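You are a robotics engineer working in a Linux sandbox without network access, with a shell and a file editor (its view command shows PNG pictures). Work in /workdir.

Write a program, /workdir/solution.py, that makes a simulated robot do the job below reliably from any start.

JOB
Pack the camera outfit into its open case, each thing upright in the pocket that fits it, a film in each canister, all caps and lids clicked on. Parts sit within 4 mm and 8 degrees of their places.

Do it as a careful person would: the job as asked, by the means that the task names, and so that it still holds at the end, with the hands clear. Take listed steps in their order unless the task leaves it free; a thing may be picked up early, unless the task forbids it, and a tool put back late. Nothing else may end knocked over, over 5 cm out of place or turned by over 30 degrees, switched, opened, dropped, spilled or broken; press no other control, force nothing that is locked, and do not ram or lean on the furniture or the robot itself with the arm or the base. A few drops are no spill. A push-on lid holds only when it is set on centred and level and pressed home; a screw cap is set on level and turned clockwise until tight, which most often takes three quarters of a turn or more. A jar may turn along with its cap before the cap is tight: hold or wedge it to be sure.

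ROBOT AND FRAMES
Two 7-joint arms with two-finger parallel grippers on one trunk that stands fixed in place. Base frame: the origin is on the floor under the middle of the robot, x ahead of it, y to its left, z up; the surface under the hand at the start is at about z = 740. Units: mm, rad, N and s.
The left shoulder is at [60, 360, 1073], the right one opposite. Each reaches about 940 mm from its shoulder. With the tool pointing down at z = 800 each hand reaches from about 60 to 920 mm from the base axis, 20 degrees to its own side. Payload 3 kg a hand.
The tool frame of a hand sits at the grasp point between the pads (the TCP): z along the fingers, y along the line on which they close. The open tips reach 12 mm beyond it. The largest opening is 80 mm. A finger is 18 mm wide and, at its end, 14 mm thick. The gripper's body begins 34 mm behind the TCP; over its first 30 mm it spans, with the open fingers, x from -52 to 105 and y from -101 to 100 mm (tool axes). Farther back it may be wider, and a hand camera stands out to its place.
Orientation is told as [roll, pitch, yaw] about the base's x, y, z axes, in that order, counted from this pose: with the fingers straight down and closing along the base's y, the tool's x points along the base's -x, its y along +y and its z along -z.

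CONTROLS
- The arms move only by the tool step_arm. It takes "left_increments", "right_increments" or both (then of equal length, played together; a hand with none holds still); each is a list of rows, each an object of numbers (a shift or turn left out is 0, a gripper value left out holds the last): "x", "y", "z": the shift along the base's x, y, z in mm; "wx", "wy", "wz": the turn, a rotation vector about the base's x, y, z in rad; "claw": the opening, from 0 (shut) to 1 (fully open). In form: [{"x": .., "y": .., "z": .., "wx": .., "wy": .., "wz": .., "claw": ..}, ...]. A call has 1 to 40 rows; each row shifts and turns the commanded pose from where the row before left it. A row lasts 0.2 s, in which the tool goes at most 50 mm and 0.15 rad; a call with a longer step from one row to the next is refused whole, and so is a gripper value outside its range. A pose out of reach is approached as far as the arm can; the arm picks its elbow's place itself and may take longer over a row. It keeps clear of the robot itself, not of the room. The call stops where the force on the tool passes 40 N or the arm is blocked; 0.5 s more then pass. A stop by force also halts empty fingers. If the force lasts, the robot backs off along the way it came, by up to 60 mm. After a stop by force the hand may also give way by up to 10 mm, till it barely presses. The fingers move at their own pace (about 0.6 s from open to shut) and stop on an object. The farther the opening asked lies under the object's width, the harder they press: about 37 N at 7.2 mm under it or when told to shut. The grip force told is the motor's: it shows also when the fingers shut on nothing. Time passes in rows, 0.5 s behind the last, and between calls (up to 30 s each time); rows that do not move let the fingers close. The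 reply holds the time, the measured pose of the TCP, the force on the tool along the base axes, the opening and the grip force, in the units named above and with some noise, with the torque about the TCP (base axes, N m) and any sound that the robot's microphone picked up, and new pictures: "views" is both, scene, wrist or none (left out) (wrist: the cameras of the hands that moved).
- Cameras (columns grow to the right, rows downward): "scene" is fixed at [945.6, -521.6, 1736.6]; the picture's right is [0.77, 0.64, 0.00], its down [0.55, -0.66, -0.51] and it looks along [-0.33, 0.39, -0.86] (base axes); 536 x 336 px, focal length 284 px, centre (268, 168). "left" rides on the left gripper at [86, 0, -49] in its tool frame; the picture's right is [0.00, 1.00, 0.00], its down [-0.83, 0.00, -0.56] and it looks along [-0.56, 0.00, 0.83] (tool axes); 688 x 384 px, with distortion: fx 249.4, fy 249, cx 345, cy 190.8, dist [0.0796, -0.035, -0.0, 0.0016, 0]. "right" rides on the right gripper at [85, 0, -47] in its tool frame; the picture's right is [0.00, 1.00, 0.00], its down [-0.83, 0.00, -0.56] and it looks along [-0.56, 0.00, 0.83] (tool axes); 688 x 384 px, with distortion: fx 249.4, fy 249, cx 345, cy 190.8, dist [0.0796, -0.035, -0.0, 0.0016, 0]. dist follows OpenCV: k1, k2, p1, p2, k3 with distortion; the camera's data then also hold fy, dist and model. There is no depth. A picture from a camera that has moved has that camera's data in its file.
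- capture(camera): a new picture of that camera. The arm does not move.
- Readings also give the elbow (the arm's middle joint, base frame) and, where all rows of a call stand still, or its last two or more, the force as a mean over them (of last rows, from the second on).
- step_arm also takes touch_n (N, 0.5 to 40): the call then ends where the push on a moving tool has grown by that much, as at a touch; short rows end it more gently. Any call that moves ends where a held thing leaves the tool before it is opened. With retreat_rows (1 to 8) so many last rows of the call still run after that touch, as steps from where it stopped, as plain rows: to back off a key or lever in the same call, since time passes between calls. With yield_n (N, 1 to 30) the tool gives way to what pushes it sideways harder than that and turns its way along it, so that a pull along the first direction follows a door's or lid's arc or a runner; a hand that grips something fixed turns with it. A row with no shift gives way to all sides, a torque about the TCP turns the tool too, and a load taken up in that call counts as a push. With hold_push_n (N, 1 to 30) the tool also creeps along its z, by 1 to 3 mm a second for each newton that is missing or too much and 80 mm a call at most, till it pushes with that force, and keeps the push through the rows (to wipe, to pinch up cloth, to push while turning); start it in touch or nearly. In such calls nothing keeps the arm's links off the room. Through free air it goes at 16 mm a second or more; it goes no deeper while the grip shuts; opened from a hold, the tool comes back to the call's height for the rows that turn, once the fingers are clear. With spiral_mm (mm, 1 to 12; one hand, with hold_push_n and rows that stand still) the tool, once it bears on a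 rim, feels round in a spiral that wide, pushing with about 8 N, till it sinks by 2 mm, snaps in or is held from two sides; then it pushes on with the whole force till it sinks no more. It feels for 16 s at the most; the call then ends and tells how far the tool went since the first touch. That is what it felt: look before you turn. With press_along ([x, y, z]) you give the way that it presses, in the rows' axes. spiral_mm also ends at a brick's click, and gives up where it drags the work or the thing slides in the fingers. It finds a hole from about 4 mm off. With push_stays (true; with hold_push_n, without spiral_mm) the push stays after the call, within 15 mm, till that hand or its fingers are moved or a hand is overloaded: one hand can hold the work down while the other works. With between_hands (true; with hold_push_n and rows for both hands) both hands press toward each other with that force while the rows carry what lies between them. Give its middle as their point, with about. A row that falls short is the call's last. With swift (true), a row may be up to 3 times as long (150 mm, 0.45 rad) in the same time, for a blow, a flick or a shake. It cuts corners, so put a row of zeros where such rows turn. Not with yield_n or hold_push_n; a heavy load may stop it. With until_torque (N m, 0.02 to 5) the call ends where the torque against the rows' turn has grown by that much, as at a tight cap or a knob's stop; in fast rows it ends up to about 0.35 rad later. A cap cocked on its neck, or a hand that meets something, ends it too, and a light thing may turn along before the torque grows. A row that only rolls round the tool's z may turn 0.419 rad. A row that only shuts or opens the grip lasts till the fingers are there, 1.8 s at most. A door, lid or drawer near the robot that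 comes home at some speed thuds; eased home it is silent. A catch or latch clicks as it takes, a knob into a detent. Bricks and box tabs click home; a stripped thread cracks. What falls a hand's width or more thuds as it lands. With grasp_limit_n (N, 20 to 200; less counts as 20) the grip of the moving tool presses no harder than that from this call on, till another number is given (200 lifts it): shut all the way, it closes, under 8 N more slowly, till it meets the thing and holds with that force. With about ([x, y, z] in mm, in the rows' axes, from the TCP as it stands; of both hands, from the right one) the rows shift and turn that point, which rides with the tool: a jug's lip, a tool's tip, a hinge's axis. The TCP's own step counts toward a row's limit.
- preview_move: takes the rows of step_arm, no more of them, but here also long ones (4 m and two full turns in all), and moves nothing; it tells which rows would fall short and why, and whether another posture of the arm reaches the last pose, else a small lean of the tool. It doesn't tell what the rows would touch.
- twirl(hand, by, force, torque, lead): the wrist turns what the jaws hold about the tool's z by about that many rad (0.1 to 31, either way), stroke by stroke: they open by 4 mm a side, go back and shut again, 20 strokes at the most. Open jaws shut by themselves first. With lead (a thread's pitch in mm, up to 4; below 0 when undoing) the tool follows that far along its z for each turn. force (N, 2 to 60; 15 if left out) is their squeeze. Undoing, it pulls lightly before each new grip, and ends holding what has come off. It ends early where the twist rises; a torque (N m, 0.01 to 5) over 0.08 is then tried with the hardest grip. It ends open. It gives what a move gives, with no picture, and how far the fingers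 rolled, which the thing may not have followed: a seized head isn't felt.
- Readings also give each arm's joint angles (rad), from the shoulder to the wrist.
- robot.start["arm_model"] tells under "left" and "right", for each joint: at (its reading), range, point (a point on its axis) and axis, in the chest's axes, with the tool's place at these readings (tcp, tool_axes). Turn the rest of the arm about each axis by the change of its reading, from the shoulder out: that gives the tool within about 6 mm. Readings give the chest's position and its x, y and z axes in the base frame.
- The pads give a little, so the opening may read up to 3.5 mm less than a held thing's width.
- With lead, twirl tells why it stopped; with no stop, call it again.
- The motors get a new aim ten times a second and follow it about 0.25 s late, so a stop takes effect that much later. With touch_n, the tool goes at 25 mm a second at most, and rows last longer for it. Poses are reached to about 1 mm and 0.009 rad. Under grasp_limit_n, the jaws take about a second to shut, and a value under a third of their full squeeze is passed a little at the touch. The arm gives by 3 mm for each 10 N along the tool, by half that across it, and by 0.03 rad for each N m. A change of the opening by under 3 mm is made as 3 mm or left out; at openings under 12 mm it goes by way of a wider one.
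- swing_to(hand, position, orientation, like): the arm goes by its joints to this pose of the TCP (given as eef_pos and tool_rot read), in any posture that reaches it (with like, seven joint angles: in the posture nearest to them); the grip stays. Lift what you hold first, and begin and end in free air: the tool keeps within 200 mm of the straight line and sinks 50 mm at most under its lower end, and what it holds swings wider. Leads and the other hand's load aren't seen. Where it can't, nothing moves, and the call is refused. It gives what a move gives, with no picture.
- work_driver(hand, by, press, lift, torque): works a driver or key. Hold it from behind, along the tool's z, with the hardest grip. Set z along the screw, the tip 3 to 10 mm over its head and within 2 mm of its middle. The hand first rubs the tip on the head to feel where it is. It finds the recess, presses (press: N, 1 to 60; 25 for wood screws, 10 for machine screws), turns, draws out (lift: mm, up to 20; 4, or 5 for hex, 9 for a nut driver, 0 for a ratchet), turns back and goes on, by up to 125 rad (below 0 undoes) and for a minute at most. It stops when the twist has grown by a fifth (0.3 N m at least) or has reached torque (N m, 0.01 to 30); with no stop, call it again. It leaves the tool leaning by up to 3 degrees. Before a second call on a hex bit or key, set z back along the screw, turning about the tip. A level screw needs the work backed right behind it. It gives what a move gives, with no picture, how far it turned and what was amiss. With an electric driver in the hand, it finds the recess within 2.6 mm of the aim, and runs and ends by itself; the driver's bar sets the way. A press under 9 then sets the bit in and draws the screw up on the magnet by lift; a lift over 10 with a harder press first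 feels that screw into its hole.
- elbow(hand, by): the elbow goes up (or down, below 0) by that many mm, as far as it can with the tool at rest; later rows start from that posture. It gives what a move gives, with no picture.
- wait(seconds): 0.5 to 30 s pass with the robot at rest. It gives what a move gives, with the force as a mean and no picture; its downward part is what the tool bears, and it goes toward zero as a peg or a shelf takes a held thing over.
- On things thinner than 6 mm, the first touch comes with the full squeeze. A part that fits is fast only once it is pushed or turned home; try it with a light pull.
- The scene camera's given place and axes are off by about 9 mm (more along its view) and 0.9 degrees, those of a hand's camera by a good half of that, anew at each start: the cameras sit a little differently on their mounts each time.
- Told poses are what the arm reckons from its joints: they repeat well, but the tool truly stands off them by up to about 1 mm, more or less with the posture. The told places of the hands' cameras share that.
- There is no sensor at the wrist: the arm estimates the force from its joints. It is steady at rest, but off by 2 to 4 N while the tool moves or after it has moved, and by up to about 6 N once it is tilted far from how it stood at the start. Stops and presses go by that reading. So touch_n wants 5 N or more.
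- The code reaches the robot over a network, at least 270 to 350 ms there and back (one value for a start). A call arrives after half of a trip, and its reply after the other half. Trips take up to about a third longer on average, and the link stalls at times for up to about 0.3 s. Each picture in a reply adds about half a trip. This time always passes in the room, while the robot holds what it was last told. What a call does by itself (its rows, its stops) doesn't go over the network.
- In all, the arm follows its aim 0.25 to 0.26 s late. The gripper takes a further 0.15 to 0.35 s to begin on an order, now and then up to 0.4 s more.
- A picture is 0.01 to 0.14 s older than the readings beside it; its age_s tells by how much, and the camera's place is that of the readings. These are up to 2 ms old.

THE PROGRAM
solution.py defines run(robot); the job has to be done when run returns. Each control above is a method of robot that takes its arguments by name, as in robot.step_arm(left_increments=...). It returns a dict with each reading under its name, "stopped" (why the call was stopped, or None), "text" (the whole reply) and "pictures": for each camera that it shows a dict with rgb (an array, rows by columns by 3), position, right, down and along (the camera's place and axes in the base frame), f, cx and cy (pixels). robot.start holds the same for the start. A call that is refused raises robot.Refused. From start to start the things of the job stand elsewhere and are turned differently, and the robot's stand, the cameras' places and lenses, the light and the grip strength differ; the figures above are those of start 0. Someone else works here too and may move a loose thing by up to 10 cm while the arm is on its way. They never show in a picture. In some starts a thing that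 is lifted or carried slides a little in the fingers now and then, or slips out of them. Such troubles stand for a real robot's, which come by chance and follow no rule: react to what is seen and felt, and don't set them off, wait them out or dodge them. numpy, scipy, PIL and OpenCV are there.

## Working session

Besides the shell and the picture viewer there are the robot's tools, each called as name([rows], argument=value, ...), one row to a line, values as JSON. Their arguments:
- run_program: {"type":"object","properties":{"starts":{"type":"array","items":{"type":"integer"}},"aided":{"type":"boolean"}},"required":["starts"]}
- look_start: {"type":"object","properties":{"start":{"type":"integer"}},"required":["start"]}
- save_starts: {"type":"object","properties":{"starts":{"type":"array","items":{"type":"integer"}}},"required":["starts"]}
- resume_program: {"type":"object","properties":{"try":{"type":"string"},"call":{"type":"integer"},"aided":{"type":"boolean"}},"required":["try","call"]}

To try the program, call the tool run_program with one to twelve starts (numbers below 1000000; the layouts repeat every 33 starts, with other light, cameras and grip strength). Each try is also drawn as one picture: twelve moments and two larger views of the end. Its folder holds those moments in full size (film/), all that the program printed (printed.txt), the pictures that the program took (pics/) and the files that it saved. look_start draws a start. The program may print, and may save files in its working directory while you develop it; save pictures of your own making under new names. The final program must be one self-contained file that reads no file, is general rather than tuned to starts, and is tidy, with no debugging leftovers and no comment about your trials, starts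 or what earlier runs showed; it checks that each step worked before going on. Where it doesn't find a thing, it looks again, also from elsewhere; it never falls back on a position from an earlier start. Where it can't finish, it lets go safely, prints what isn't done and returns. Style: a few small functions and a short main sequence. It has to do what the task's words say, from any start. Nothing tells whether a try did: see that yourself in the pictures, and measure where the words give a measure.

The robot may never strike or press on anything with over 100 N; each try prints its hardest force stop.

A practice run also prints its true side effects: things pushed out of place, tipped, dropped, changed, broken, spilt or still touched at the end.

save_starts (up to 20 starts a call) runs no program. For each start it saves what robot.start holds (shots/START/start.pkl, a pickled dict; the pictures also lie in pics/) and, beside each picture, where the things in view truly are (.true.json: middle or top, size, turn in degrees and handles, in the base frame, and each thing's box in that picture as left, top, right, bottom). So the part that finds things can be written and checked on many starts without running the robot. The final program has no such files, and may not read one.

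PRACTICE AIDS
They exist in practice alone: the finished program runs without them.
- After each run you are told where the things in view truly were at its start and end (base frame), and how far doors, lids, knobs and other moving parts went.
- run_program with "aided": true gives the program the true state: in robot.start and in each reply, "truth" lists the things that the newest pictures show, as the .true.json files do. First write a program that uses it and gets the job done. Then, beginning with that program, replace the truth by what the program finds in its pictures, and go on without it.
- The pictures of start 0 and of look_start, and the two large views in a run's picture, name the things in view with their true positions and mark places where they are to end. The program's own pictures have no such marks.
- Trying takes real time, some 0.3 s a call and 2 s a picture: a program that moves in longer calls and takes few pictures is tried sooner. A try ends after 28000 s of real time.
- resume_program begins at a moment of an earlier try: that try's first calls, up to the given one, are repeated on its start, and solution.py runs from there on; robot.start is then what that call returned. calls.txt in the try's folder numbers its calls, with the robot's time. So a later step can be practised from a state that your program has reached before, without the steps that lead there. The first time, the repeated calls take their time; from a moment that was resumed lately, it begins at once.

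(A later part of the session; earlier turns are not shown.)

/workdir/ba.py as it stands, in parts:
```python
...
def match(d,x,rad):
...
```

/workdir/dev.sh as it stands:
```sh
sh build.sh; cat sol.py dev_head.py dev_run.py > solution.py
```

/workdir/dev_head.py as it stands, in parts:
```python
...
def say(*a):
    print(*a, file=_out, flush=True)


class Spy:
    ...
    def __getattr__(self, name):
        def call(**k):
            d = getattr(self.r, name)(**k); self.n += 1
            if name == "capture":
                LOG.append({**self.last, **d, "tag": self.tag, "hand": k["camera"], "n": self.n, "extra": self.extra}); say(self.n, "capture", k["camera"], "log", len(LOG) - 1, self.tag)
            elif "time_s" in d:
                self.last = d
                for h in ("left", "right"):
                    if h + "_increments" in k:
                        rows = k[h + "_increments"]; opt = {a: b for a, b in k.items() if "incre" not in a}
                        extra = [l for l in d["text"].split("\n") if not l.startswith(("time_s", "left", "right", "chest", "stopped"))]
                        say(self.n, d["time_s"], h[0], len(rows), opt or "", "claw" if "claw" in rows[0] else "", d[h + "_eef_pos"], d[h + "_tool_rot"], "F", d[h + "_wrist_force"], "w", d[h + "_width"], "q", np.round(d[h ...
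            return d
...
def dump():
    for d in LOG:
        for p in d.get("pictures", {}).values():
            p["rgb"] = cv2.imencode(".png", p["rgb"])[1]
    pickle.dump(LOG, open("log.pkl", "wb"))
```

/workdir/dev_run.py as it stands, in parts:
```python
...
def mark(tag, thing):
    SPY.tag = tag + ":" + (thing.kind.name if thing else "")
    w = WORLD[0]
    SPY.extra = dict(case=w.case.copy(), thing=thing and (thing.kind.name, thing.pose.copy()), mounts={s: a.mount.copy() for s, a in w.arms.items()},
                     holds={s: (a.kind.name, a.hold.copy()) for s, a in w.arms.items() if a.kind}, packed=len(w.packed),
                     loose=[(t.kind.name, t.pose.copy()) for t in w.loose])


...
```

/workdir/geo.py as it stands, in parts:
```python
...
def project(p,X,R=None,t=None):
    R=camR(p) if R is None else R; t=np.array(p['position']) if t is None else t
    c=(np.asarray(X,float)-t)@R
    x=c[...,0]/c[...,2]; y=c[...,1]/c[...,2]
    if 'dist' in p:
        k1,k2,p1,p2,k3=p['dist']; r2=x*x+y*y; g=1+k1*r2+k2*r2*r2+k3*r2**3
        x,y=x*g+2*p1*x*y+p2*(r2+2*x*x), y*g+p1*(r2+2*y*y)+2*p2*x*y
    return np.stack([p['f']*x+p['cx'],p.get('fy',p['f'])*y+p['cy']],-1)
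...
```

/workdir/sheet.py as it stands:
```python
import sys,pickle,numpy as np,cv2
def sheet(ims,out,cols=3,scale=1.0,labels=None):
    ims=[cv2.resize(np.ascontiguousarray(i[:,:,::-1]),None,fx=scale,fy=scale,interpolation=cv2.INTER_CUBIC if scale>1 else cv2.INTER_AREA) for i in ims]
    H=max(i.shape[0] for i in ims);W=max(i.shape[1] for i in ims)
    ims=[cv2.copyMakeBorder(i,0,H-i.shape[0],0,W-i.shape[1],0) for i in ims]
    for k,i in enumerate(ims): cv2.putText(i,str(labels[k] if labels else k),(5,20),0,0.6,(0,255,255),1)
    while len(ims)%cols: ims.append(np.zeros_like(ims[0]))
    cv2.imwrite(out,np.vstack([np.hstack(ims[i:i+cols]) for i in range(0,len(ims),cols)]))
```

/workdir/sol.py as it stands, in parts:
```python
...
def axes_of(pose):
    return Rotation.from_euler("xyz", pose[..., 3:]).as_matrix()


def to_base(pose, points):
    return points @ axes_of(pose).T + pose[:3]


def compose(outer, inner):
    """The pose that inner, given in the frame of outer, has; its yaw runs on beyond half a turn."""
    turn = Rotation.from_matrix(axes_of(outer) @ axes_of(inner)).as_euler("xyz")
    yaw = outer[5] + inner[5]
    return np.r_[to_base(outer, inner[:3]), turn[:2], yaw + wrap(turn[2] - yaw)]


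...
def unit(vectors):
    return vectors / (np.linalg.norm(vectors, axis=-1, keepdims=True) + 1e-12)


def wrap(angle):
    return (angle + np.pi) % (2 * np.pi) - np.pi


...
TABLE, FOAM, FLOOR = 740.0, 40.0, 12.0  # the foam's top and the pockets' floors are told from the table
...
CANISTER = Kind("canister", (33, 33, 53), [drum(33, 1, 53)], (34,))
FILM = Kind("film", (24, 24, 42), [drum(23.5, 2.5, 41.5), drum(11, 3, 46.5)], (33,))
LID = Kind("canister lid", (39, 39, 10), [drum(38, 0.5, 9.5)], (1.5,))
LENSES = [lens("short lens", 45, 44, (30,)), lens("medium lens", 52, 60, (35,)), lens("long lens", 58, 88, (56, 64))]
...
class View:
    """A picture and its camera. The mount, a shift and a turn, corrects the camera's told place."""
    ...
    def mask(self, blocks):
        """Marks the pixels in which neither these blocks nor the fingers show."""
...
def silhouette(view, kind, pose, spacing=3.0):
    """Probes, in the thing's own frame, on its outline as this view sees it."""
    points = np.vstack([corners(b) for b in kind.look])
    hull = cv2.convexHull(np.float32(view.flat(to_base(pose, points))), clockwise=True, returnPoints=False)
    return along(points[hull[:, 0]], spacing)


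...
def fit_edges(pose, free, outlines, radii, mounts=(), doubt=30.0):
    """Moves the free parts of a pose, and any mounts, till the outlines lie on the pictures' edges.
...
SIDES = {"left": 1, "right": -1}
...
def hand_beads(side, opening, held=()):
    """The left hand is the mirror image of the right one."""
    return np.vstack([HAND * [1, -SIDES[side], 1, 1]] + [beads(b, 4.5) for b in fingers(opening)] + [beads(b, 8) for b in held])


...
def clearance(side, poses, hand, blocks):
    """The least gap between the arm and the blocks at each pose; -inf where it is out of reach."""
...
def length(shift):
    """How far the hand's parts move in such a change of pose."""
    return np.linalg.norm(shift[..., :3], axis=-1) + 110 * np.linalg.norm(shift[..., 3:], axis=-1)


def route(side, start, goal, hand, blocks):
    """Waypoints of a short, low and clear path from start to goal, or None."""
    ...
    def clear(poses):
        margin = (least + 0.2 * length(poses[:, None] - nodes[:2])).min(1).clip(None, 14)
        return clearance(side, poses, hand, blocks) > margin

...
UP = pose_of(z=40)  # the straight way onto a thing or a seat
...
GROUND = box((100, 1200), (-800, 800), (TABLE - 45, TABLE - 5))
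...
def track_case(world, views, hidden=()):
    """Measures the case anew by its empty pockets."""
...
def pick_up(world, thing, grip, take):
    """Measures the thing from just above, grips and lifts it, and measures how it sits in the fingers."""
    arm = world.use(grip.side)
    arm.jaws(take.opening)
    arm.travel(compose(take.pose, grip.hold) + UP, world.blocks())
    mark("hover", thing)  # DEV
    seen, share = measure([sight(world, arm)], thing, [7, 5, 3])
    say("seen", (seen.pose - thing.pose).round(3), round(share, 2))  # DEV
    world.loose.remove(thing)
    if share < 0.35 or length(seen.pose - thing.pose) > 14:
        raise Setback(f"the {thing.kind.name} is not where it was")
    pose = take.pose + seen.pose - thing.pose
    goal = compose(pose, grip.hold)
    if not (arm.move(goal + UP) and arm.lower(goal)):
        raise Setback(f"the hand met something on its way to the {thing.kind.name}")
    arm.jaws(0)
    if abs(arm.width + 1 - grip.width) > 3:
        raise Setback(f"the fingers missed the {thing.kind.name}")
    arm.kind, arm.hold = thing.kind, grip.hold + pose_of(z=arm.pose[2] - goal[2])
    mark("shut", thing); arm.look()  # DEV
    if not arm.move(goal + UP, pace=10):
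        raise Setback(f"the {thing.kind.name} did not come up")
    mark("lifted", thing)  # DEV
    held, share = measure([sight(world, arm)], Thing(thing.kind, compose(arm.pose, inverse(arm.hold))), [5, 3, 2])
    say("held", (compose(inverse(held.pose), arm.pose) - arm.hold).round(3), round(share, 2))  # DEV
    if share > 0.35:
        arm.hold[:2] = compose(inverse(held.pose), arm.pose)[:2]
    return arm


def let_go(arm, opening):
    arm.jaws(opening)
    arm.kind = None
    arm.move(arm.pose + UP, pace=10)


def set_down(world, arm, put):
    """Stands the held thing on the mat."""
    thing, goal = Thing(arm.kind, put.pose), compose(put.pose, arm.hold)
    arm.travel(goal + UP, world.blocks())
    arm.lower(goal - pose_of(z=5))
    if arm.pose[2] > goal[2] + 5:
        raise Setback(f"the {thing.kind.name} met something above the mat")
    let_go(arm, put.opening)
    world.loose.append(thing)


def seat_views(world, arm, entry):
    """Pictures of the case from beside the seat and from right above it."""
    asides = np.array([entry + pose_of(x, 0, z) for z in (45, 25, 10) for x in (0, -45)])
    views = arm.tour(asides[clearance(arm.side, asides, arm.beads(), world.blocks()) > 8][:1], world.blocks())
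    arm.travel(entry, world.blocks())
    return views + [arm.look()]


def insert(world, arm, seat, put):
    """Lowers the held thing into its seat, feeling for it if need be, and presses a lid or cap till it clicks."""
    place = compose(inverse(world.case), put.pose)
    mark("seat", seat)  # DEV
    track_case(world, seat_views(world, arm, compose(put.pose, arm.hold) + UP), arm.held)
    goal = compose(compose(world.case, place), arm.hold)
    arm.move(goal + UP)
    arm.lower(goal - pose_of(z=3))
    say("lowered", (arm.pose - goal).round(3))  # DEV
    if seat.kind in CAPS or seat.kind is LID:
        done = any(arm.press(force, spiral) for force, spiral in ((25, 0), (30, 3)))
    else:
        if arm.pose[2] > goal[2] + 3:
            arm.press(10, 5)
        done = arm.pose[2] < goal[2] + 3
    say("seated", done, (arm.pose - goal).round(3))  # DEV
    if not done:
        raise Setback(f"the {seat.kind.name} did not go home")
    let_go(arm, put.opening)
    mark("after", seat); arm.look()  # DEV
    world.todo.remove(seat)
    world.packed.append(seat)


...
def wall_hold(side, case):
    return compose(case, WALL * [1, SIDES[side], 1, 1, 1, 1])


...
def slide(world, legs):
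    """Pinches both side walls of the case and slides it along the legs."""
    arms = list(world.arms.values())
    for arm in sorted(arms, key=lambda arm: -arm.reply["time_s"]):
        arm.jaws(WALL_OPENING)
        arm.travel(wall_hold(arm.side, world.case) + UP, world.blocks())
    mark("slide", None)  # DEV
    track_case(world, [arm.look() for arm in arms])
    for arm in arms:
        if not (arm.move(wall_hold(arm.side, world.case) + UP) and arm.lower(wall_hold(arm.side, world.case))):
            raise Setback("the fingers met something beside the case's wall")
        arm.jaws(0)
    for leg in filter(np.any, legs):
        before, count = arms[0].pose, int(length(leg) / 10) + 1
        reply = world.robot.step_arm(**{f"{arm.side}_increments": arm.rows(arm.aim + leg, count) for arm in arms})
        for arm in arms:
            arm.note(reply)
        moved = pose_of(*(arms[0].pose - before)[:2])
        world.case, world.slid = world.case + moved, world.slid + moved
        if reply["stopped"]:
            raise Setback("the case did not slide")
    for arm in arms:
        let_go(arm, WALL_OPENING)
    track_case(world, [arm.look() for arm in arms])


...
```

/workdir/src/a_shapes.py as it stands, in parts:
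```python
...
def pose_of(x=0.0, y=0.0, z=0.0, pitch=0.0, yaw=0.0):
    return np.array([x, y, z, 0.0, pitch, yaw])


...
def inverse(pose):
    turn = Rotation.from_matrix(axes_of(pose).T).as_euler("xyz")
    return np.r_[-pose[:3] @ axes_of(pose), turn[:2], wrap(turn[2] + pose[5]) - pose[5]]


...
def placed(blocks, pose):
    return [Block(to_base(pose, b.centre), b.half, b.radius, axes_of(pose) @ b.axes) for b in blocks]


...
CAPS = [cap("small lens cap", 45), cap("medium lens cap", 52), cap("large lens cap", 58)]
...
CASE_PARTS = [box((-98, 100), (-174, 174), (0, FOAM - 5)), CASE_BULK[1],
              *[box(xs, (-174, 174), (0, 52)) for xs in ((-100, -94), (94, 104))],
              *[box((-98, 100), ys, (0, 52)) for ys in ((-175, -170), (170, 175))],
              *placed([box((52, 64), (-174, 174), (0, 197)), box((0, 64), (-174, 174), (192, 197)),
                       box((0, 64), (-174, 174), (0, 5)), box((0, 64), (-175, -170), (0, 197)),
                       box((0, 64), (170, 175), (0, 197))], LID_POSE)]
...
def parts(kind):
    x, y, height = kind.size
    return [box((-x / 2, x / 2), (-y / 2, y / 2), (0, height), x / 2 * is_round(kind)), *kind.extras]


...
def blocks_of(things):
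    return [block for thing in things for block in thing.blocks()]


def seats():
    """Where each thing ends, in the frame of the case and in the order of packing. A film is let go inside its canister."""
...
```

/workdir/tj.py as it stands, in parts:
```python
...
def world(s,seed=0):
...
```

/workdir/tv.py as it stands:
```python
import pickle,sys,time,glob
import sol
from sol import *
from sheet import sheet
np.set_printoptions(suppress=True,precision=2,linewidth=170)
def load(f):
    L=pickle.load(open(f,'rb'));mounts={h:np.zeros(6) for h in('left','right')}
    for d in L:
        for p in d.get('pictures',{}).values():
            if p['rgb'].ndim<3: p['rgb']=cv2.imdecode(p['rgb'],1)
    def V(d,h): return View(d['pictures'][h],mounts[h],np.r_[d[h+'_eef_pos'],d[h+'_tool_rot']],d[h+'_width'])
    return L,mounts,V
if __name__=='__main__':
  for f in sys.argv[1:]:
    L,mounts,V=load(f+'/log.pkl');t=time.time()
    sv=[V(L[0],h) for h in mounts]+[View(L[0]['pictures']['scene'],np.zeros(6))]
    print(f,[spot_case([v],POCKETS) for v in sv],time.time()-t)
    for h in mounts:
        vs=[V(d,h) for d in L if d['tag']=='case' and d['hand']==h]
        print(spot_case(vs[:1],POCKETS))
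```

```bash
cd /workdir; python - <<'E'
import re
L=open('runs/013_start8/trace.txt').read().split('\n')
def show(a,b,n=330):
    for l in L[a:b]: print(re.sub(r' q \[[^\]]*\]','',l)[:n])
i=[k for k,l in enumerate(L) if l.startswith('SETBACK')]
show(i[1]-4,i[1]+3)
for k,l in enumerate(L):
    if 'spiral' in l: show(k,k+1,700)
show(k-2,k)
for k,l in enumerate(L):
    if l.startswith('144 '): show(k,k+1,600)
E
cat > t1.py <<'E'
from tv import *
L,m,V=load('runs/013_start8/log.pkl')
d=[d for d in L if d['tag']=='lifted:large lens cap'][0];e=d['extra']
B=[GROUND]+placed(CASE_PARTS+blocks_of(list(seats())[:14]),e['case'])
hand=hand_beads('right',57,placed(parts(CAPS[2]),inverse(e['holds']['right'][1])))
for yaw in (.4,.8):
  for x in (656,640,620,600,560,520): print(yaw,x,clearance('right',np.array([pose_of(x,48,z,yaw=yaw) for z in (887,932,960,1000)]),hand,B))
print(route('right',np.r_[d['right_eef_pos'],d['right_tool_rot']],pose_of(656,48,932,yaw=.8),hand,B))
E
python t1.py
```

```text
386 709.9 r 4   [472.0, -80.0, 793.7] [0.002, 0.003, 1.002] F [0.3, -0.6, -1.6] w 56.6  
387 capture right log 128 lifted:large lens cap
held [-0.149 -0.247  0.    -0.     0.     0.   ] 0.69
388 713.9 r 14   [639.8, 35.8, 920.7] [-0.005, 0.0, 0.815] F [0.1, -0.1, -1.0] w 56.6  
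SETBACK the right hand did not get to [656.  48. 932.]
389 717.0 r 11   [467.5, -11.9, 793.2] [0.004, 0.003, 0.621] F [2.2, -1.2, -0.6] w 56.6  
390 720.4 r 12 {'touch_n': 7}  [467.7, -11.4, 754.6] [0.002, 0.0, 0.615] F [1.0, -1.3, 1.8] w 56.6 stopped in row 12 (right hand): the force on the tool changed by as much as was asked; the commanded pose now lies on the row's line, as far along as the tool got 
204 382.3 r 12 {'hold_push_n': 30, 'press_along': [0, 0, -1], 'spiral_mm': 3}  [608.0, 56.6, 812.1] [-0.03, -0.018, 1.181] F [-0.3, -1.8, 3.5] w 37.8 stopped in row 12 (right hand): it sank and bears again, or is held from two sides; the commanded pose is now the measured one ['the right tool went since the first touch: [-2.8, 2.0, -5.3]', 'heard: snap']
265 485.6 r 12 {'hold_push_n': 30, 'press_along': [0, 0, -1], 'spiral_mm': 3}  [610.2, 104.8, 814.0] [-0.066, -0.288, 1.219] F [-2.4, -2.3, 3.7] w 37.8 stopped in row 12 (right hand): it sank and bears again, or is held from two sides; the commanded pose is now the measured one ['the right tool went since the first touch: [0.2, 0.4, -4.7]', 'heard: snap']
478 880.2 r 10   [341.4, -519.7, 1059.6] [0.003, -0.002, 0.004] F [-0.5, -0.5, 0.7] w 72.5  
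real 1363.9874789714813 cpu 59.266166196
144 271.1 r 11 {'touch_n': 7}  [609.8, 3.8, 818.6] [-0.003, -0.006, 0.995] F [0.6, -1.2, 1.1] w 37.8 stopped in row 11 (right hand): the force on the tool changed by as much as was asked; the commanded pose now lies on the row's line, as far along as the tool got 
0.4 656 [20. 20. 20. 20.]
0.4 640 [20. 20. 20. 20.]
0.4 620 [20. 20. 20. 20.]
0.4 600 [20. 20. 20. 20.]
0.4 560 [20. 20. 20. 20.]
0.4 520 [20. 20. 20. 20.]
0.8 656 [20. 20. 20. 20.]
0.8 640 [20. 20. 20. 20.]
0.8 620 [20. 20. 20. 20.]
0.8 600 [20. 20. 20. 20.]
0.8 560 [20. 20. 20. 20.]
0.8 520 [20. 20. 20. 20.]
[[656.   48.  932.    0.    0.    0.8]]
```

```bash
cd /workdir; grep -E '^(386|388|389|397|398|399|400) ' runs/013_start8/trace.txt | cut -c1-260; grep -B1 SETBACK runs/013_start8/trace.txt | cut -c1-260 | tail -12; sed -n 386,390p runs/013_start8/calls.txt; python - <<'E'
import pickle
L=pickle.load(open('/workdir/runs/013_start8/log.pkl','rb'))
print(L[127]['text']); print({k:v for k,v in L[127].items() if k not in('pictures','truth','extra','text')}.keys())
E
```

```text
386 709.9 r 4   [472.0, -80.0, 793.7] [0.002, 0.003, 1.002] F [0.3, -0.6, -1.6] w 56.6 q [2.58, -0.86, -2.07, 2.28, -1.2, 0.8, 0.38]  
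388 713.9 r 14   [639.8, 35.8, 920.7] [-0.005, 0.0, 0.815] F [0.1, -0.1, -1.0] w 56.6 q [2.86, -1.44, -1.58, 1.46, -1.44, 1.58, 0.36]  
389 717.0 r 11   [467.5, -11.9, 793.2] [0.004, 0.003, 0.621] F [2.2, -1.2, -0.6] w 56.6 q [2.55, -1.45, -1.78, 2.13, -1.58, 1.33, 0.91]  
397 731.0 r 11 {'touch_n': 7}  [467.5, -11.6, 754.2] [0.003, 0.0, 0.615] F [1.8, 0.9, 1.7] w 72.5 q [2.57, -1.49, -1.86, 2.1, -1.65, 1.28, 0.92]  
398 733.1 r 1  claw [467.6, -11.7, 754.3] [0.002, 0.0, 0.615] F [1.5, 1.1, 1.9] w 56.6 q [2.57, -1.49, -1.86, 2.1, -1.65, 1.28, 0.92]  
399 capture right log 130 shut:large lens cap
400 735.4 r 4   [467.2, -11.3, 793.9] [0.002, 0.0, 0.615] F [1.3, 0.2, 0.1] w 56.6 q [2.55, -1.44, -1.78, 2.13, -1.58, 1.32, 0.92]  
--
430 789.4 r 13   [633.9, 40.5, 914.9] [-0.004, -0.004, 0.766] F [0.0, -0.8, 1.1] w 56.6 q [2.86, -1.48, -1.55, 1.48, -1.48, 1.6, 0.43]  
SETBACK the right hand did not get to [656.  49. 932.]
--
444 814.0 r 13   [634.3, 40.6, 915.3] [0.0, -0.005, 0.768] F [-0.8, 0.7, -0.1] w 56.6 q [2.86, -1.46, -1.57, 1.48, -1.46, 1.58, 0.43]  
SETBACK the right hand did not get to [656.  49. 931.]
--
458 839.0 r 13   [633.2, 41.1, 914.9] [0.0, 0.0, 0.77] F [0.2, 0.1, 0.4] w 56.6 q [2.86, -1.45, -1.58, 1.48, -1.45, 1.57, 0.43]  
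SETBACK the right hand did not get to [656.  49. 932.]
--
472 863.9 r 13   [632.6, 40.3, 915.9] [0.003, 0.0, 0.768] F [-0.9, 0.1, -1.6] w 56.6 q [2.86, -1.44, -1.58, 1.48, -1.44, 1.57, 0.43]  
SETBACK the right hand did not get to [656.  48. 932.]
386 709.9 s step_arm
387 710.2 s capture
388 713.9 s step_arm
389 717.0 s step_arm
390 720.4 s step_arm
taken
dict_keys(['stopped', 'time_s', 'left_eef_pos', 'left_tool_rot', 'left_wrist_force', 'left_mean force', 'left_moment', 'left_width', 'left_finger_force', 'left_joint angles', 'left_elbow', 'right_eef_pos', 'right_tool_rot', 'right_wrist_force', 'right_mean force', 'right_moment', 'right_width', 'right_finger_force', 'right_joint angles', 'right_elbow', "right joints allow a turn about the tool's z of", 'chest position', 'chest axes', 'taken', 'tag', 'hand', 'n'])
```

```bash
cd /workdir; python - <<'E'
import re
L=open('runs/013_start8/trace.txt').read().split('\n')
for h in 'rl':
  last=None
  for l in L:
    m=re.match(r'(\d+) [\d.]+ (\w) \d+ .*?(\[[-\d., ]+\]) (\[[-\d., ]+\]) F .* q (\[[^\]]*\])',l)
    if m and m[2]==h and int(m[1])<390:
        q=eval(m[5])
        if last is None or abs(q[2]-last[2])>.16 or abs(q[4]-last[4])>.25: print(m[1],h,[round(v) for v in eval(m[3])],eval(m[4])[1:],q);last=q
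E
```

```text
1 r [340, -520, 1060] [-0.002, 0.0] [-0.17, -0.76, -0.33, 2.75, -0.24, 1.13, -0.3]
35 r [520, -210, 929] [0.004, 0.0] [0.21, 0.04, 0.1, 2.44, -0.01, 0.68, 0.32]
40 r [598, 84, 900] [-0.3, -0.007] [0.69, 0.56, 0.03, 1.79, -0.38, 0.59, 1.01]
42 r [627, 84, 900] [0.0, -1.0] [0.68, 0.72, -0.02, 1.46, 0.01, 0.97, 1.66]
44 r [626, 84, 900] [-0.003, 1.107] [0.4, 0.74, 0.35, 1.46, -0.28, 0.98, -0.3]
46 r [627, 84, 900] [0.298, 2.002] [0.48, 0.81, 0.36, 1.33, -0.58, 1.2, -1.0]
48 r [469, -150, 1025] [0.199, -0.003] [0.22, -0.11, 0.22, 2.29, 0.12, 1.14, 0.38]
50 r [469, -449, 1025] [0.197, 0.0] [-0.06, -0.22, -0.13, 2.41, -0.08, 1.15, -0.15]
56 r [750, -479, 1025] [0.3, 1.606] [-0.15, 0.49, 0.06, 1.52, -0.37, 1.12, -1.54]
58 r [899, -499, 1025] [0.599, 3.002] [-0.45, 0.82, 0.41, 1.23, -0.45, 0.56, -2.94]
64 r [558, -350, 1025] [0.304, 3.1] [-0.48, -0.23, 0.51, 2.53, 0.18, 0.52, -3.21]
67 r [618, -412, 871] [0.302, 3.103] [-0.48, 0.32, 0.34, 2.37, -0.37, 0.18, -2.93]
68 r [665, -454, 826] [-0.003, 0.396] [0.03, 0.56, -0.18, 1.98, 0.18, 0.62, -0.67]
72 r [469, -150, 1025] [0.196, 0.002] [0.45, -0.11, -0.01, 2.29, 0.09, 1.14, 0.4]
74 r [470, -449, 1025] [0.197, -0.003] [0.2, -0.24, -0.38, 2.4, -0.13, 1.16, -0.1]
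78 r [690, -231, 1025] [0.297, -0.003] [0.38, 0.54, -0.26, 1.4, 0.18, 1.52, 0.11]
80 r [750, -481, 1026] [0.298, 1.596] [0.04, 0.49, -0.18, 1.53, -0.24, 1.09, -1.61]
82 r [899, -499, 1025] [0.599, 2.998] [-0.32, 0.78, 0.22, 1.25, -0.22, 0.52, -3.05]
88 r [560, -348, 1026] [0.3, 3.1] [-0.22, -0.21, 0.25, 2.52, 0.06, 0.52, -3.11]
91 r [618, -338, 870] [0.298, 3.1] [-0.12, 0.3, 0.13, 2.38, -0.29, 0.17, -2.83]
92 r [683, -378, 827] [0.0, 0.396] [0.28, 0.6, -0.32, 1.93, 0.29, 0.65, -0.61]
101 r [609, 4, 884] [0.005, 0.997] [0.7, 0.56, -0.13, 1.78, 0.09, 0.82, -0.47]
192 r [567, -370, 753] [0.002, 0.4] [0.24, 0.55, -0.21, 2.31, 0.35, 0.32, -0.67]
197 r [609, 54, 897] [0.0, 1.196] [0.68, 0.62, -0.04, 1.64, 0.03, 0.89, -0.56]
211 r [647, -273, 826] [-0.002, 0.6] [0.36, 0.52, -0.21, 2.05, 0.19, 0.59, -0.58]
218 r [609, 105, 883] [0.004, 1.196] [0.7, 0.74, 0.0, 1.47, -0.0, 0.94, -0.49]
247 r [620, -36, 870] [-0.297, 1.002] [0.44, 0.49, 0.09, 2.04, 0.27, 0.37, -0.73]
269 r [519, -210, 869] [-0.003, -0.002] [0.66, 0.18, -0.33, 2.46, 0.12, 0.51, 0.23]
270 r [340, -520, 1060] [-0.007, 0.004] [0.14, -0.87, -0.61, 2.73, -0.48, 1.22, -0.11]
293 r [460, -176, 792] [0.002, 1.002] [0.85, 0.33, -0.35, 2.56, 0.39, 0.28, -0.85]
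311 r [520, -211, 870] [0.0, 0.004] [1.06, 0.23, -0.72, 2.45, 0.29, 0.54, 0.11]
312 r [341, -520, 1059] [0.0, -0.002] [0.35, -0.99, -0.77, 2.71, -0.64, 1.32, 0.05]
335 r [521, -390, 870] [0.005, -0.004] [1.04, 0.27, -1.05, 2.51, 0.46, 0.55, -0.39]
336 r [758, -186, 793] [0.002, 0.799] [0.62, 0.97, -0.49, 1.42, 0.53, 0.88, -0.83]
355 r [520, -300, 870] [-0.007, -0.002] [1.16, 0.24, -0.98, 2.52, 0.4, 0.52, -0.15]
356 r [340, -520, 1060] [-0.005, -0.002] [0.39, -1.03, -0.79, 2.71, -0.67, 1.35, 0.08]
379 r [419, -480, 930] [0.002, 0.0] [0.74, -0.55, -1.16, 2.73, -0.73, 0.8, 0.21]
380 r [473, -80, 793] [0.003, 1.002] [2.66, -0.77, -2.15, 2.29, -1.1, 0.71, 0.33]
388 r [640, 36, 921] [0.0, 0.815] [2.86, -1.44, -1.58, 1.46, -1.44, 1.58, 0.36]
389 r [468, -12, 793] [0.003, 0.621] [2.55, -1.45, -1.78, 2.13, -1.58, 1.33, 0.91]
2 l [637, 76, 960] [0.002, 0.0] [0.3, 0.41, 0.17, 1.81, -0.09, 0.93, 0.51]
8 l [598, 75, 900] [-0.306, 0.002] [0.49, 0.34, -0.01, 2.18, -0.39, 0.38, 0.83]
10 l [628, 76, 900] [0.0, 1.005] [0.5, 0.47, -0.04, 1.88, 0.03, 0.79, 1.45]
12 l [628, 76, 901] [0.002, -1.105] [0.18, 0.49, 0.31, 1.88, -0.2, 0.8, -0.51]
14 l [628, 75, 900] [0.302, -2.004] [0.23, 0.52, 0.33, 1.83, -0.58, 0.94, -1.1]
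16 l [470, 149, 1025] [0.197, 0.005] [0.2, -0.11, 0.24, 2.29, 0.12, 1.14, 0.38]
18 l [471, 450, 1025] [0.201, 0.0] [-0.09, -0.22, -0.11, 2.4, -0.06, 1.15, -0.16]
24 l [751, 479, 1025] [0.302, -1.606] [-0.17, 0.49, 0.09, 1.52, -0.38, 1.12, -1.54]
26 l [901, 499, 1025] [0.6, -3.009] [-0.46, 0.83, 0.42, 1.22, -0.47, 0.56, -2.94]
32 l [561, 349, 1025] [0.3, -3.096] [-0.49, -0.22, 0.53, 2.52, 0.18, 0.52, -3.2]
34 l [340, 519, 1058] [-0.002, 0.004] [-1.16, -0.85, 0.58, 2.73, 0.46, 1.21, -0.92]
272 l [597, 513, 821] [-0.001, -0.199] [-1.01, 0.59, 0.7, 2.14, -0.65, 0.63, -0.04]
280 l [620, 439, 870] [0.004, -1.0] [-1.08, 0.6, 0.96, 2.12, -0.72, 0.78, -0.66]
286 l [608, -53, 794] [-0.003, -0.997] [0.02, 1.01, 0.77, 1.58, -0.83, 0.91, 0.09]
290 l [341, 519, 1061] [0.004, -0.002] [-2.57, 1.19, 2.25, 2.68, -0.81, 1.5, 0.22]
314 l [609, 411, 828] [0.007, -0.204] [-1.22, 0.94, 1.16, 2.12, -1.14, 0.95, 0.41]
332 l [519, 270, 871] [-0.005, 0.0] [-1.24, 0.76, 1.37, 2.43, -1.08, 0.88, 0.92]
333 l [339, 519, 1061] [-0.005, -0.002] [-2.51, 1.27, 2.22, 2.67, -0.87, 1.57, 0.26]
358 l [779, 384, 849] [0.005, -0.403] [-0.78, 1.24, 1.16, 1.39, -1.15, 1.25, 0.07]
376 l [520, 268, 871] [-0.005, 0.0] [-1.26, 0.9, 1.42, 2.41, -1.18, 1.0, 0.97]
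377 l [340, 518, 1060] [-0.009, -0.002] [-2.47, 1.33, 2.21, 2.67, -0.9, 1.61, 0.3]
```

```bash
cd /workdir; cat > t1.py <<'E'
from tv import *
L,m,V=load('runs/013_start8/log.pkl')
S=[d for d in L if d['tag'].startswith('seat') and ('lid' in d['tag'] or 'cap' in d['tag'])]
sheet([d['pictures'][d['hand']]['rgb'][0:330,130:560] for d in S[:10]]+[L[123]['pictures']['left']['rgb'][0:330,130:560],L[124]['pictures']['left']['rgb'][0:330,130:560]],'view/a.png',4,1.0)
E
python t1.py
```

```text
(no output)
```

View /workdir/view/a.png

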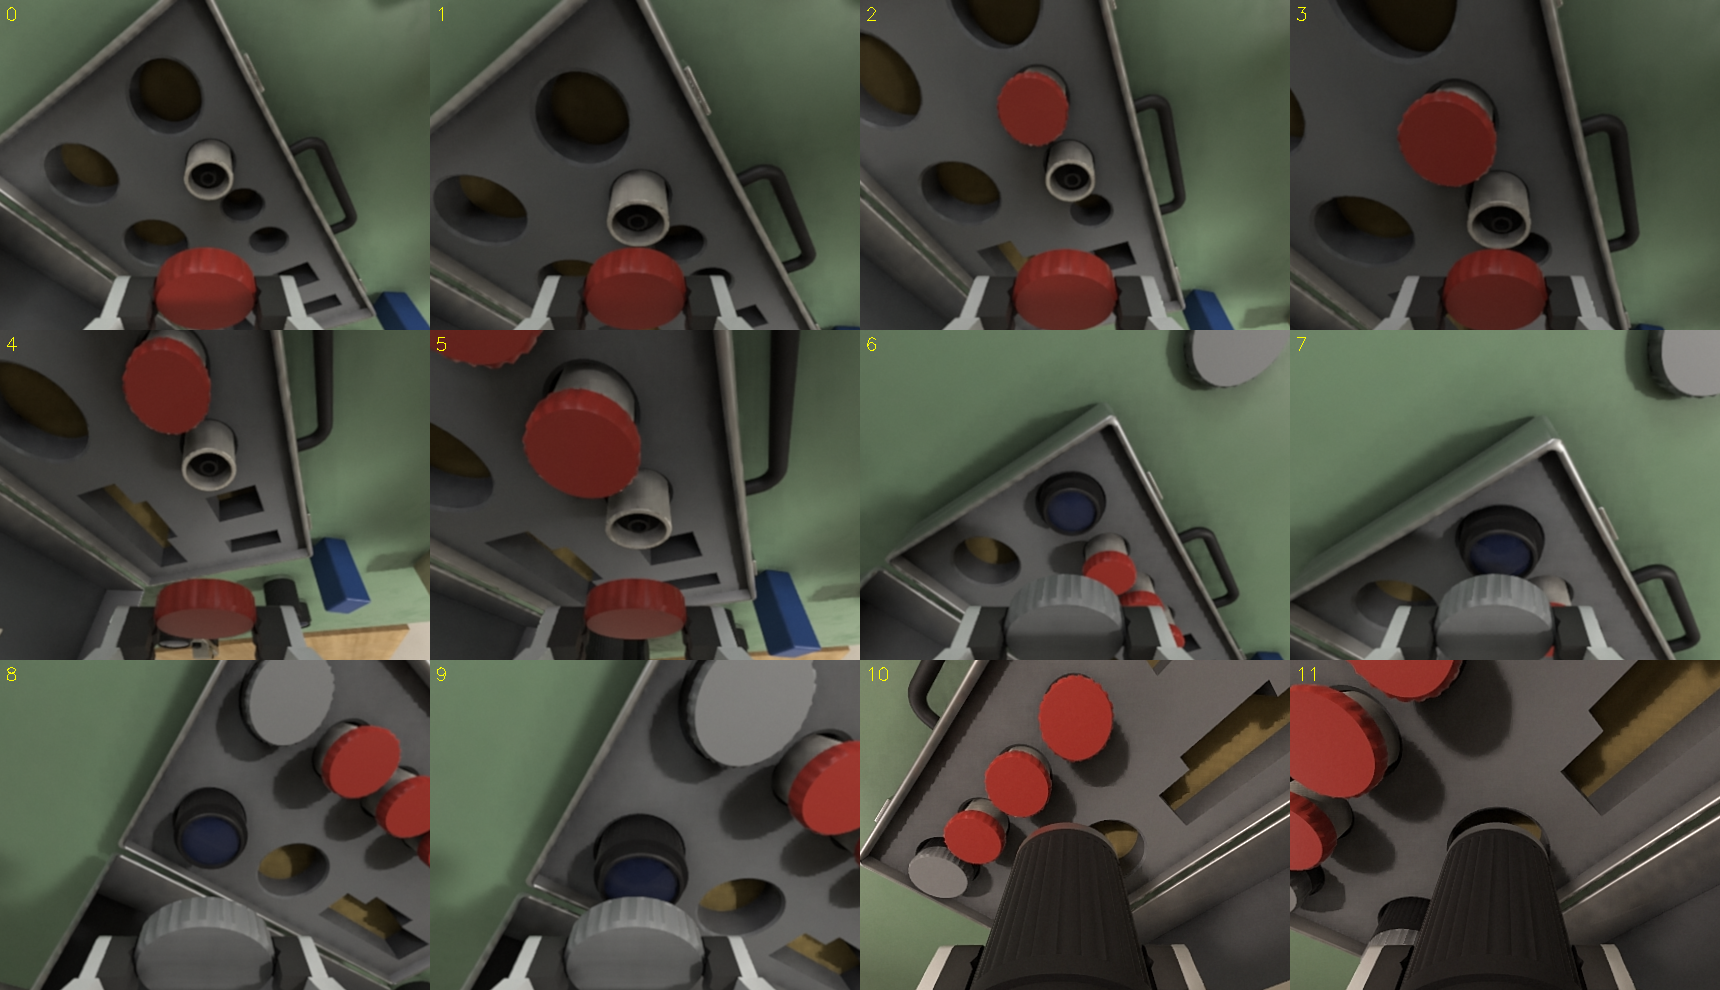

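```bash
cd /workdir; cat > src/f_arm.py <<'E'
# ---------------------------------------------------------------- the arms


class Setback(Exception):
    """A step that did not work; the job goes on from a fresh look."""


class Arm:
    def __init__(self, robot, side):
        self.robot, self.side, self.mount = robot, side, np.zeros(6)
        self.kind, self.hold = None, None  # what it holds, and the hand's pose in that thing's frame
        self.aim, self.moves = pose_of(), 0
        self.note(robot.start)

    @property
    def held(self):
        return placed(parts(self.kind), inverse(self.hold)) if self.kind else []

    def beads(self):
        return hand_beads(self.side, self.width, self.held)

    def note(self, reply, disturbed=False):
        """Takes in a reply. The commanded pose is reckoned as a mean of the readings since it was last disturbed."""
        self.reply, self.width = reply, reply[f"{self.side}_width"]
        self.pose = np.r_[reply[f"{self.side}_eef_pos"], reply[f"{self.side}_tool_rot"]]
        self.pose[5] = self.aim[5] + wrap(self.pose[5] - self.aim[5])
        self.moves = 1 if disturbed or reply["stopped"] or length(self.pose - self.aim) > 5 else self.moves + 1
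        self.aim = self.aim + (self.pose - self.aim) / self.moves

    def rows(self, goal, count):
        poses, self.aim = np.linspace(self.aim, goal, count + 1), np.array(goal)
        turns = Rotation.from_matrix(axes_of(poses[1:]) @ axes_of(poses[:-1]).transpose(0, 2, 1)).as_rotvec()
        return [dict(zip(("x", "y", "z", "wx", "wy", "wz"), row)) for row in np.c_[np.diff(poses[:, :3], axis=0), turns].tolist()]

    def step(self, rows, **options):
        self.note(self.robot.step_arm(**{f"{self.side}_increments": rows}, **options), "hold_push_n" in options)

    def move(self, goal, pace=None, **options):
        """Goes straight to the pose, by pace mm a row; tells whether it got there."""
        shift = goal - self.aim
        pace = pace or (20 if self.kind else 45)
        count = int(max(np.linalg.norm(shift[:3]) / pace, np.linalg.norm(shift[3:]) / (0.08 if self.kind else 0.14))) + 1
        for part in np.linspace(self.aim, goal, (count + 39) // 40 + 1)[1:]:
            self.step(self.rows(part, min(count, 40)), **options)
            if self.reply["stopped"]:
                return False
        return length(self.pose - goal) < 8

    def lower(self, height):
        """Goes straight down to that height or to a touch; tells whether it got there."""
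        return self.move(self.aim + pose_of(z=height - self.aim[2]), pace=4, touch_n=7)

    def settle(self, goal):
        """Works off the small error that friction leaves in the hand's place and turn."""
        for _ in range(4):
            error = (goal - self.pose) * [1, 1, 0, 0.6, 0.6, 0.6]
            if length(error) > 0.65:
                self.move(self.aim + error - pose_of(z=0.5))

    def press(self, force, spiral=0):
        """Pushes down, feeling round in a spiral of that width if any; tells whether a click was heard."""
        self.step([{}] * 12, hold_push_n=force, press_along=[0, 0, -1], **({"spiral_mm": spiral} if spiral else {}))
        return "snap" in self.reply["text"]

    def raise_elbow(self):
        """Paths are planned with the elbow up, from where it strays over time."""
        shoulder = [60, 360 * SIDES[self.side], 1073]
        lateral = unit(np.cross(to_base(self.pose, np.array([0, 0, 207])) - shoulder, [0, 0, 1]))
        if abs(np.subtract(self.reply[f"{self.side}_elbow"], shoulder) @ lateral) > 70:
            self.note(self.robot.elbow(hand=self.side, by=200))

    def travel(self, goal, blocks):
        path = route(self.side, self.aim, goal, self.beads(), blocks)
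        if path is None:
            raise Setback(f"the {self.side} hand has no way to {goal[:3].round()}")
        for pose in path:
            self.raise_elbow()
            if not self.move(pose):
                raise Setback(f"the {self.side} hand did not get to {goal[:3].round()}")

    def jaws(self, opening):
        self.step([{"claw": opening / 80}])

    def look(self):
        return View(self.robot.capture(camera=self.side)["pictures"][self.side], self.mount, self.pose, self.width)

    def tour(self, poses, blocks):
        """Pictures from those of the poses that are in reach and clear."""
        views = []
        for pose in poses:
            if clearance(self.side, pose[None], self.beads(), blocks) > 8:
                self.travel(pose, blocks)
                views.append(self.look())
        return views

    def park(self, blocks):
        rest = pose_of(490, 590 * SIDES[self.side], TABLE + 290)
        if length(self.pose - rest) > 10:
            self.travel(rest, blocks)


E
python - <<'E'
p='/workdir/src/h_handle.py';s=open(p).read()
s=s.replace("arm.move(goal + UP) and arm.lower(goal))","arm.move(goal + UP) and arm.lower(goal[2]))")
s=s.replace("arm.lower(goal - pose_of(z=5))","arm.lower(goal[2] - 5)")
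s=s.replace('''    arm.kind = None
    arm.move(arm.pose + UP, pace=10)
''','''    arm.kind, above = None, arm.pose + UP
    arm.move(above, pace=10) or arm.move(above, pace=10)
''')
a=s.index("def insert(")
s=s[:a]+'''def find_base(world, views, hidden):
    """The true place of the canister or lens that was packed last, by its outline above the foam."""
    base = next(seat for seat in world.packed[::-1] if seat.kind is CANISTER or seat.kind in LENSES)
    others = placed(blocks_of(seat for seat in world.packed if any(seat.pose[:2] != base.pose[:2])), world.case)
    views = [view.mask(others + placed(hidden, view.tool)) for view in views]

    def outlines(pose):
        for view in views:
            probes = silhouette(view, base.kind, pose, 1.5)
            yield view, view.blue * (-1 if base.kind is CANISTER else 1), probes[:, probes[0, :, 2] > FOAM - FLOOR + 3]

    expected = compose(world.case, base.pose)
    pose, agree, visible = fit_edges(expected, [0, 1], outlines, [6, 4, 2], doubt=3.0)
    say("base", (pose - expected).round(2), agree, visible)  # DEV
    if agree < 0.4 * visible:
        raise Setback(f"the packed {base.kind.name} is not where it was")
    return pose - expected


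def insert(world, arm, seat, put):
    """Lowers the held thing into its seat, feeling for it if need be, and presses a lid or cap till it clicks."""
    place, clicks = compose(inverse(world.case), put.pose), seat.kind in CAPS or seat.kind is LID
    mark("seat", seat)  # DEV
    views = seat_views(world, arm, compose(put.pose, arm.hold) + UP)
    if clicks or seat.kind is FILM:
        goal = compose(put.pose + find_base(world, views, arm.held), arm.hold)
    else:
        track_case(world, views, arm.held)
        goal = compose(compose(world.case, place), arm.hold)
    arm.move(goal + pose_of(z=14 if clicks else 37), pace=8)
    arm.settle(goal)
    say("settled", (arm.pose - goal).round(3))  # DEV
    arm.lower(goal[2] - 3)
    say("lowered", (arm.pose - goal).round(3))  # DEV
    if clicks:
        done = arm.press(30) or arm.press(30, 3)
    else:
        if arm.pose[2] > goal[2] + 3:
            arm.press(10, 5)
        done = arm.pose[2] < goal[2] + 3
    say("seated", done, (arm.pose - goal).round(3))  # DEV
    if not done:
        raise Setback(f"the {seat.kind.name} did not go home")
    let_go(arm, put.opening)
    mark("after", seat); arm.look()  # DEV
    world.todo.remove(seat)
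    world.packed.append(seat)


'''
open(p,'w').write(s)
p='/workdir/src/i_job.py';s=open(p).read()
s=s.replace("arm.lower(wall_hold(arm.side, world.case))","arm.lower(wall_hold(arm.side, world.case)[2])")
open(p,'w').write(s)
p='/workdir/dev_head.py';s=open(p).read()
s=s.replace('cv2.imencode(".png", p["rgb"])[1]','cv2.imencode(".jpg", p["rgb"], [cv2.IMWRITE_JPEG_QUALITY, 96, cv2.IMWRITE_JPEG_SAMPLING_FACTOR, cv2.IMWRITE_JPEG_SAMPLING_FACTOR_444])[1]')
s=s.replace('''                for h in ("left", "right"):
                    if h + "_increments" in k:
                        rows = k[h + "_increments"];''','''                for h in ("left", "right"):
                    if h + "_increments" in k or k.get("hand") == h:
                        rows = k.get(h + "_increments", [{}]);''').replace('d["stopped"] or "", extra or "")','"elb", np.round(d[h + "_elbow"]).tolist(), (d["stopped"] or "")[:110], extra or "")')
open(p,'w').write(s)
E
sh dev.sh; cat > t1.py <<'E'
from tv import *
import sol
sol.say=print
L,m,V=load('runs/013_start8/log.pkl')
S=[d for d in L if d['tag'].startswith('seat') and ('lid' in d['tag'] or 'cap' in d['tag'] or 'film' in d['tag'])]
class W: pass
for a,b in zip(S[::2],S[1::2]):
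    e=a['extra'];h=a['hand'];m[h][:]=e['mounts'][h];w=W();w.case=e['case'];w.packed=list(seats())[:e['packed']]
    k=[k for k in [FILM,LID,*CAPS] if k.name==e['holds'][h][0]][0];held=placed(parts(k),inverse(e['holds'][h][1]))
    print(a['tag'])
    for vs in ([a],[b],[a,b]): find_base(w,[V(d,h) for d in vs],held)
E
python t1.py
```

```text
seat:film
base [ 0.6  -0.08  0.    0.    0.    0.  ] 67 67
base [ 0.18 -0.33  0.    0.    0.    0.  ] 19 19
base [ 0.53 -0.04  0.    0.    0.    0.  ] 86 86
seat:canister lid
base [ 0.93 -0.43  0.    0.    0.    0.  ] 67 67
base [ 0.78 -0.83  0.    0.    0.    0.  ] 44 44
base [ 0.96 -0.52  0.    0.    0.    0.  ] 109 109
seat:film
base [0.1  0.15 0.   0.   0.   0.  ] 65 65
base [-0.26 -0.41  0.    0.    0.    0.  ] 17 17
base [0.06 0.14 0.   0.   0.   0.  ] 82 82
seat:canister lid
base [-0.8   0.55  0.    0.    0.    0.  ] 65 65
base [-1.07  0.04  0.    0.    0.    0.  ] 42 42
base [-0.85  0.5   0.    0.    0.    0.  ] 104 105
seat:film
base [-0.13  0.12  0.    0.    0.    0.  ] 65 65
base [-0.16 -0.44  0.    0.    0.    0.  ] 14 17
base [-0.09  0.09  0.    0.    0.    0.  ] 82 83
seat:canister lid
base [-0.26  0.18  0.    0.    0.    0.  ] 64 65
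base [-0.06  0.58  0.    0.    0.    0.  ] 60 60
base [-0.16  0.35  0.    0.    0.    0.  ] 123 125
seat:small lens cap
base [ 0.03 -2.34  0.    0.    0.    0.  ] 29 44
base [-1.86 -4.47  0.    0.    0.    0.  ] 21 24
base [-0.19 -2.81  0.    0.    0.    0.  ] 35 64
seat:medium lens cap
base [-0.5   1.62  0.    0.    0.    0.  ] 75 98
base [-0.25  1.96  0.    0.    0.    0.  ] 27 44
base [-0.53  1.68  0.    0.    0.    0.  ] 102 142
```

```bash
cd /workdir; cat > t1.py <<'E'
from tv import *
L,m,V=load('runs/013_start8/log.pkl')
S=[d for d in L if (d['tag'].startswith('seat') and 'cap' in d['tag'])][:4]+[d for d in L if d['tag'] in('hover:long lens','after:long lens')]
out=[]
for d in S:
    e=d['extra'];h=d['hand'];m[h][:]=e['mounts'][h];v=V(d,h)
    n=e['thing'][0];k=LENSES[0] if 'small' in n else LENSES[1] if 'medium' in n else LENSES[2]
    t=[t for t in d['truth'] if t['name']==k.name][0];p=pose_of(*t['centre'][:2],t['foot_top_z'][0]);print(t)
    c=v.project(p[:3]+[0,0,k.size[2]]).astype(int);x0,y0=max(c[0]-70,0),max(c[1]-80,0)
    im=np.clip(d['pictures'][h]['rgb'][y0:y0+140,x0:x0+140]*1.8,0,255).astype(np.uint8);im=cv2.resize(im,None,fx=4,fy=4,interpolation=cv2.INTER_CUBIC)
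    for q in v.project(to_base(p,silhouette(v,k,p)[0])): cv2.circle(im,tuple(((q-[x0,y0]+.5)*4).astype(int)),1,(255,0,0),-1)
    out.append(im)
sheet(out,'view/a.png',3,1.0)
E
python t1.py
```

```text
{'name': 'short lens', 'centre': [608.0, -52.0, 774.0], 'size': [45.0, 45.0, 44.0], 'yaw': -148.0, 'tilt': 0, 'foot_top_z': [752.0, 796.0]}
{'name': 'short lens', 'centre': [608.0, -52.0, 774.0], 'size': [45.0, 45.0, 44.0], 'yaw': -148.0, 'tilt': 0, 'foot_top_z': [752.0, 796.0]}
{'name': 'medium lens', 'centre': [700.0, -40.0, 782.0], 'size': [52.0, 52.0, 60.0], 'yaw': -64.0, 'tilt': 0, 'foot_top_z': [752.0, 812.0]}
{'name': 'medium lens', 'centre': [700.0, -40.0, 782.0], 'size': [52.0, 52.0, 60.0], 'yaw': -64.0, 'tilt': 0, 'foot_top_z': [752.0, 812.0]}
{'name': 'long lens', 'centre': [779.0, 385.0, 784.0], 'size': [58.0, 58.0, 88.0], 'yaw': 28.0, 'tilt': 0, 'foot_top_z': [740.0, 828.0]}
{'name': 'long lens', 'centre': [700.0, 49.0, 796.0], 'size': [58.0, 58.0, 88.0], 'yaw': 5.0, 'tilt': 0, 'foot_top_z': [752.0, 840.0]}
```

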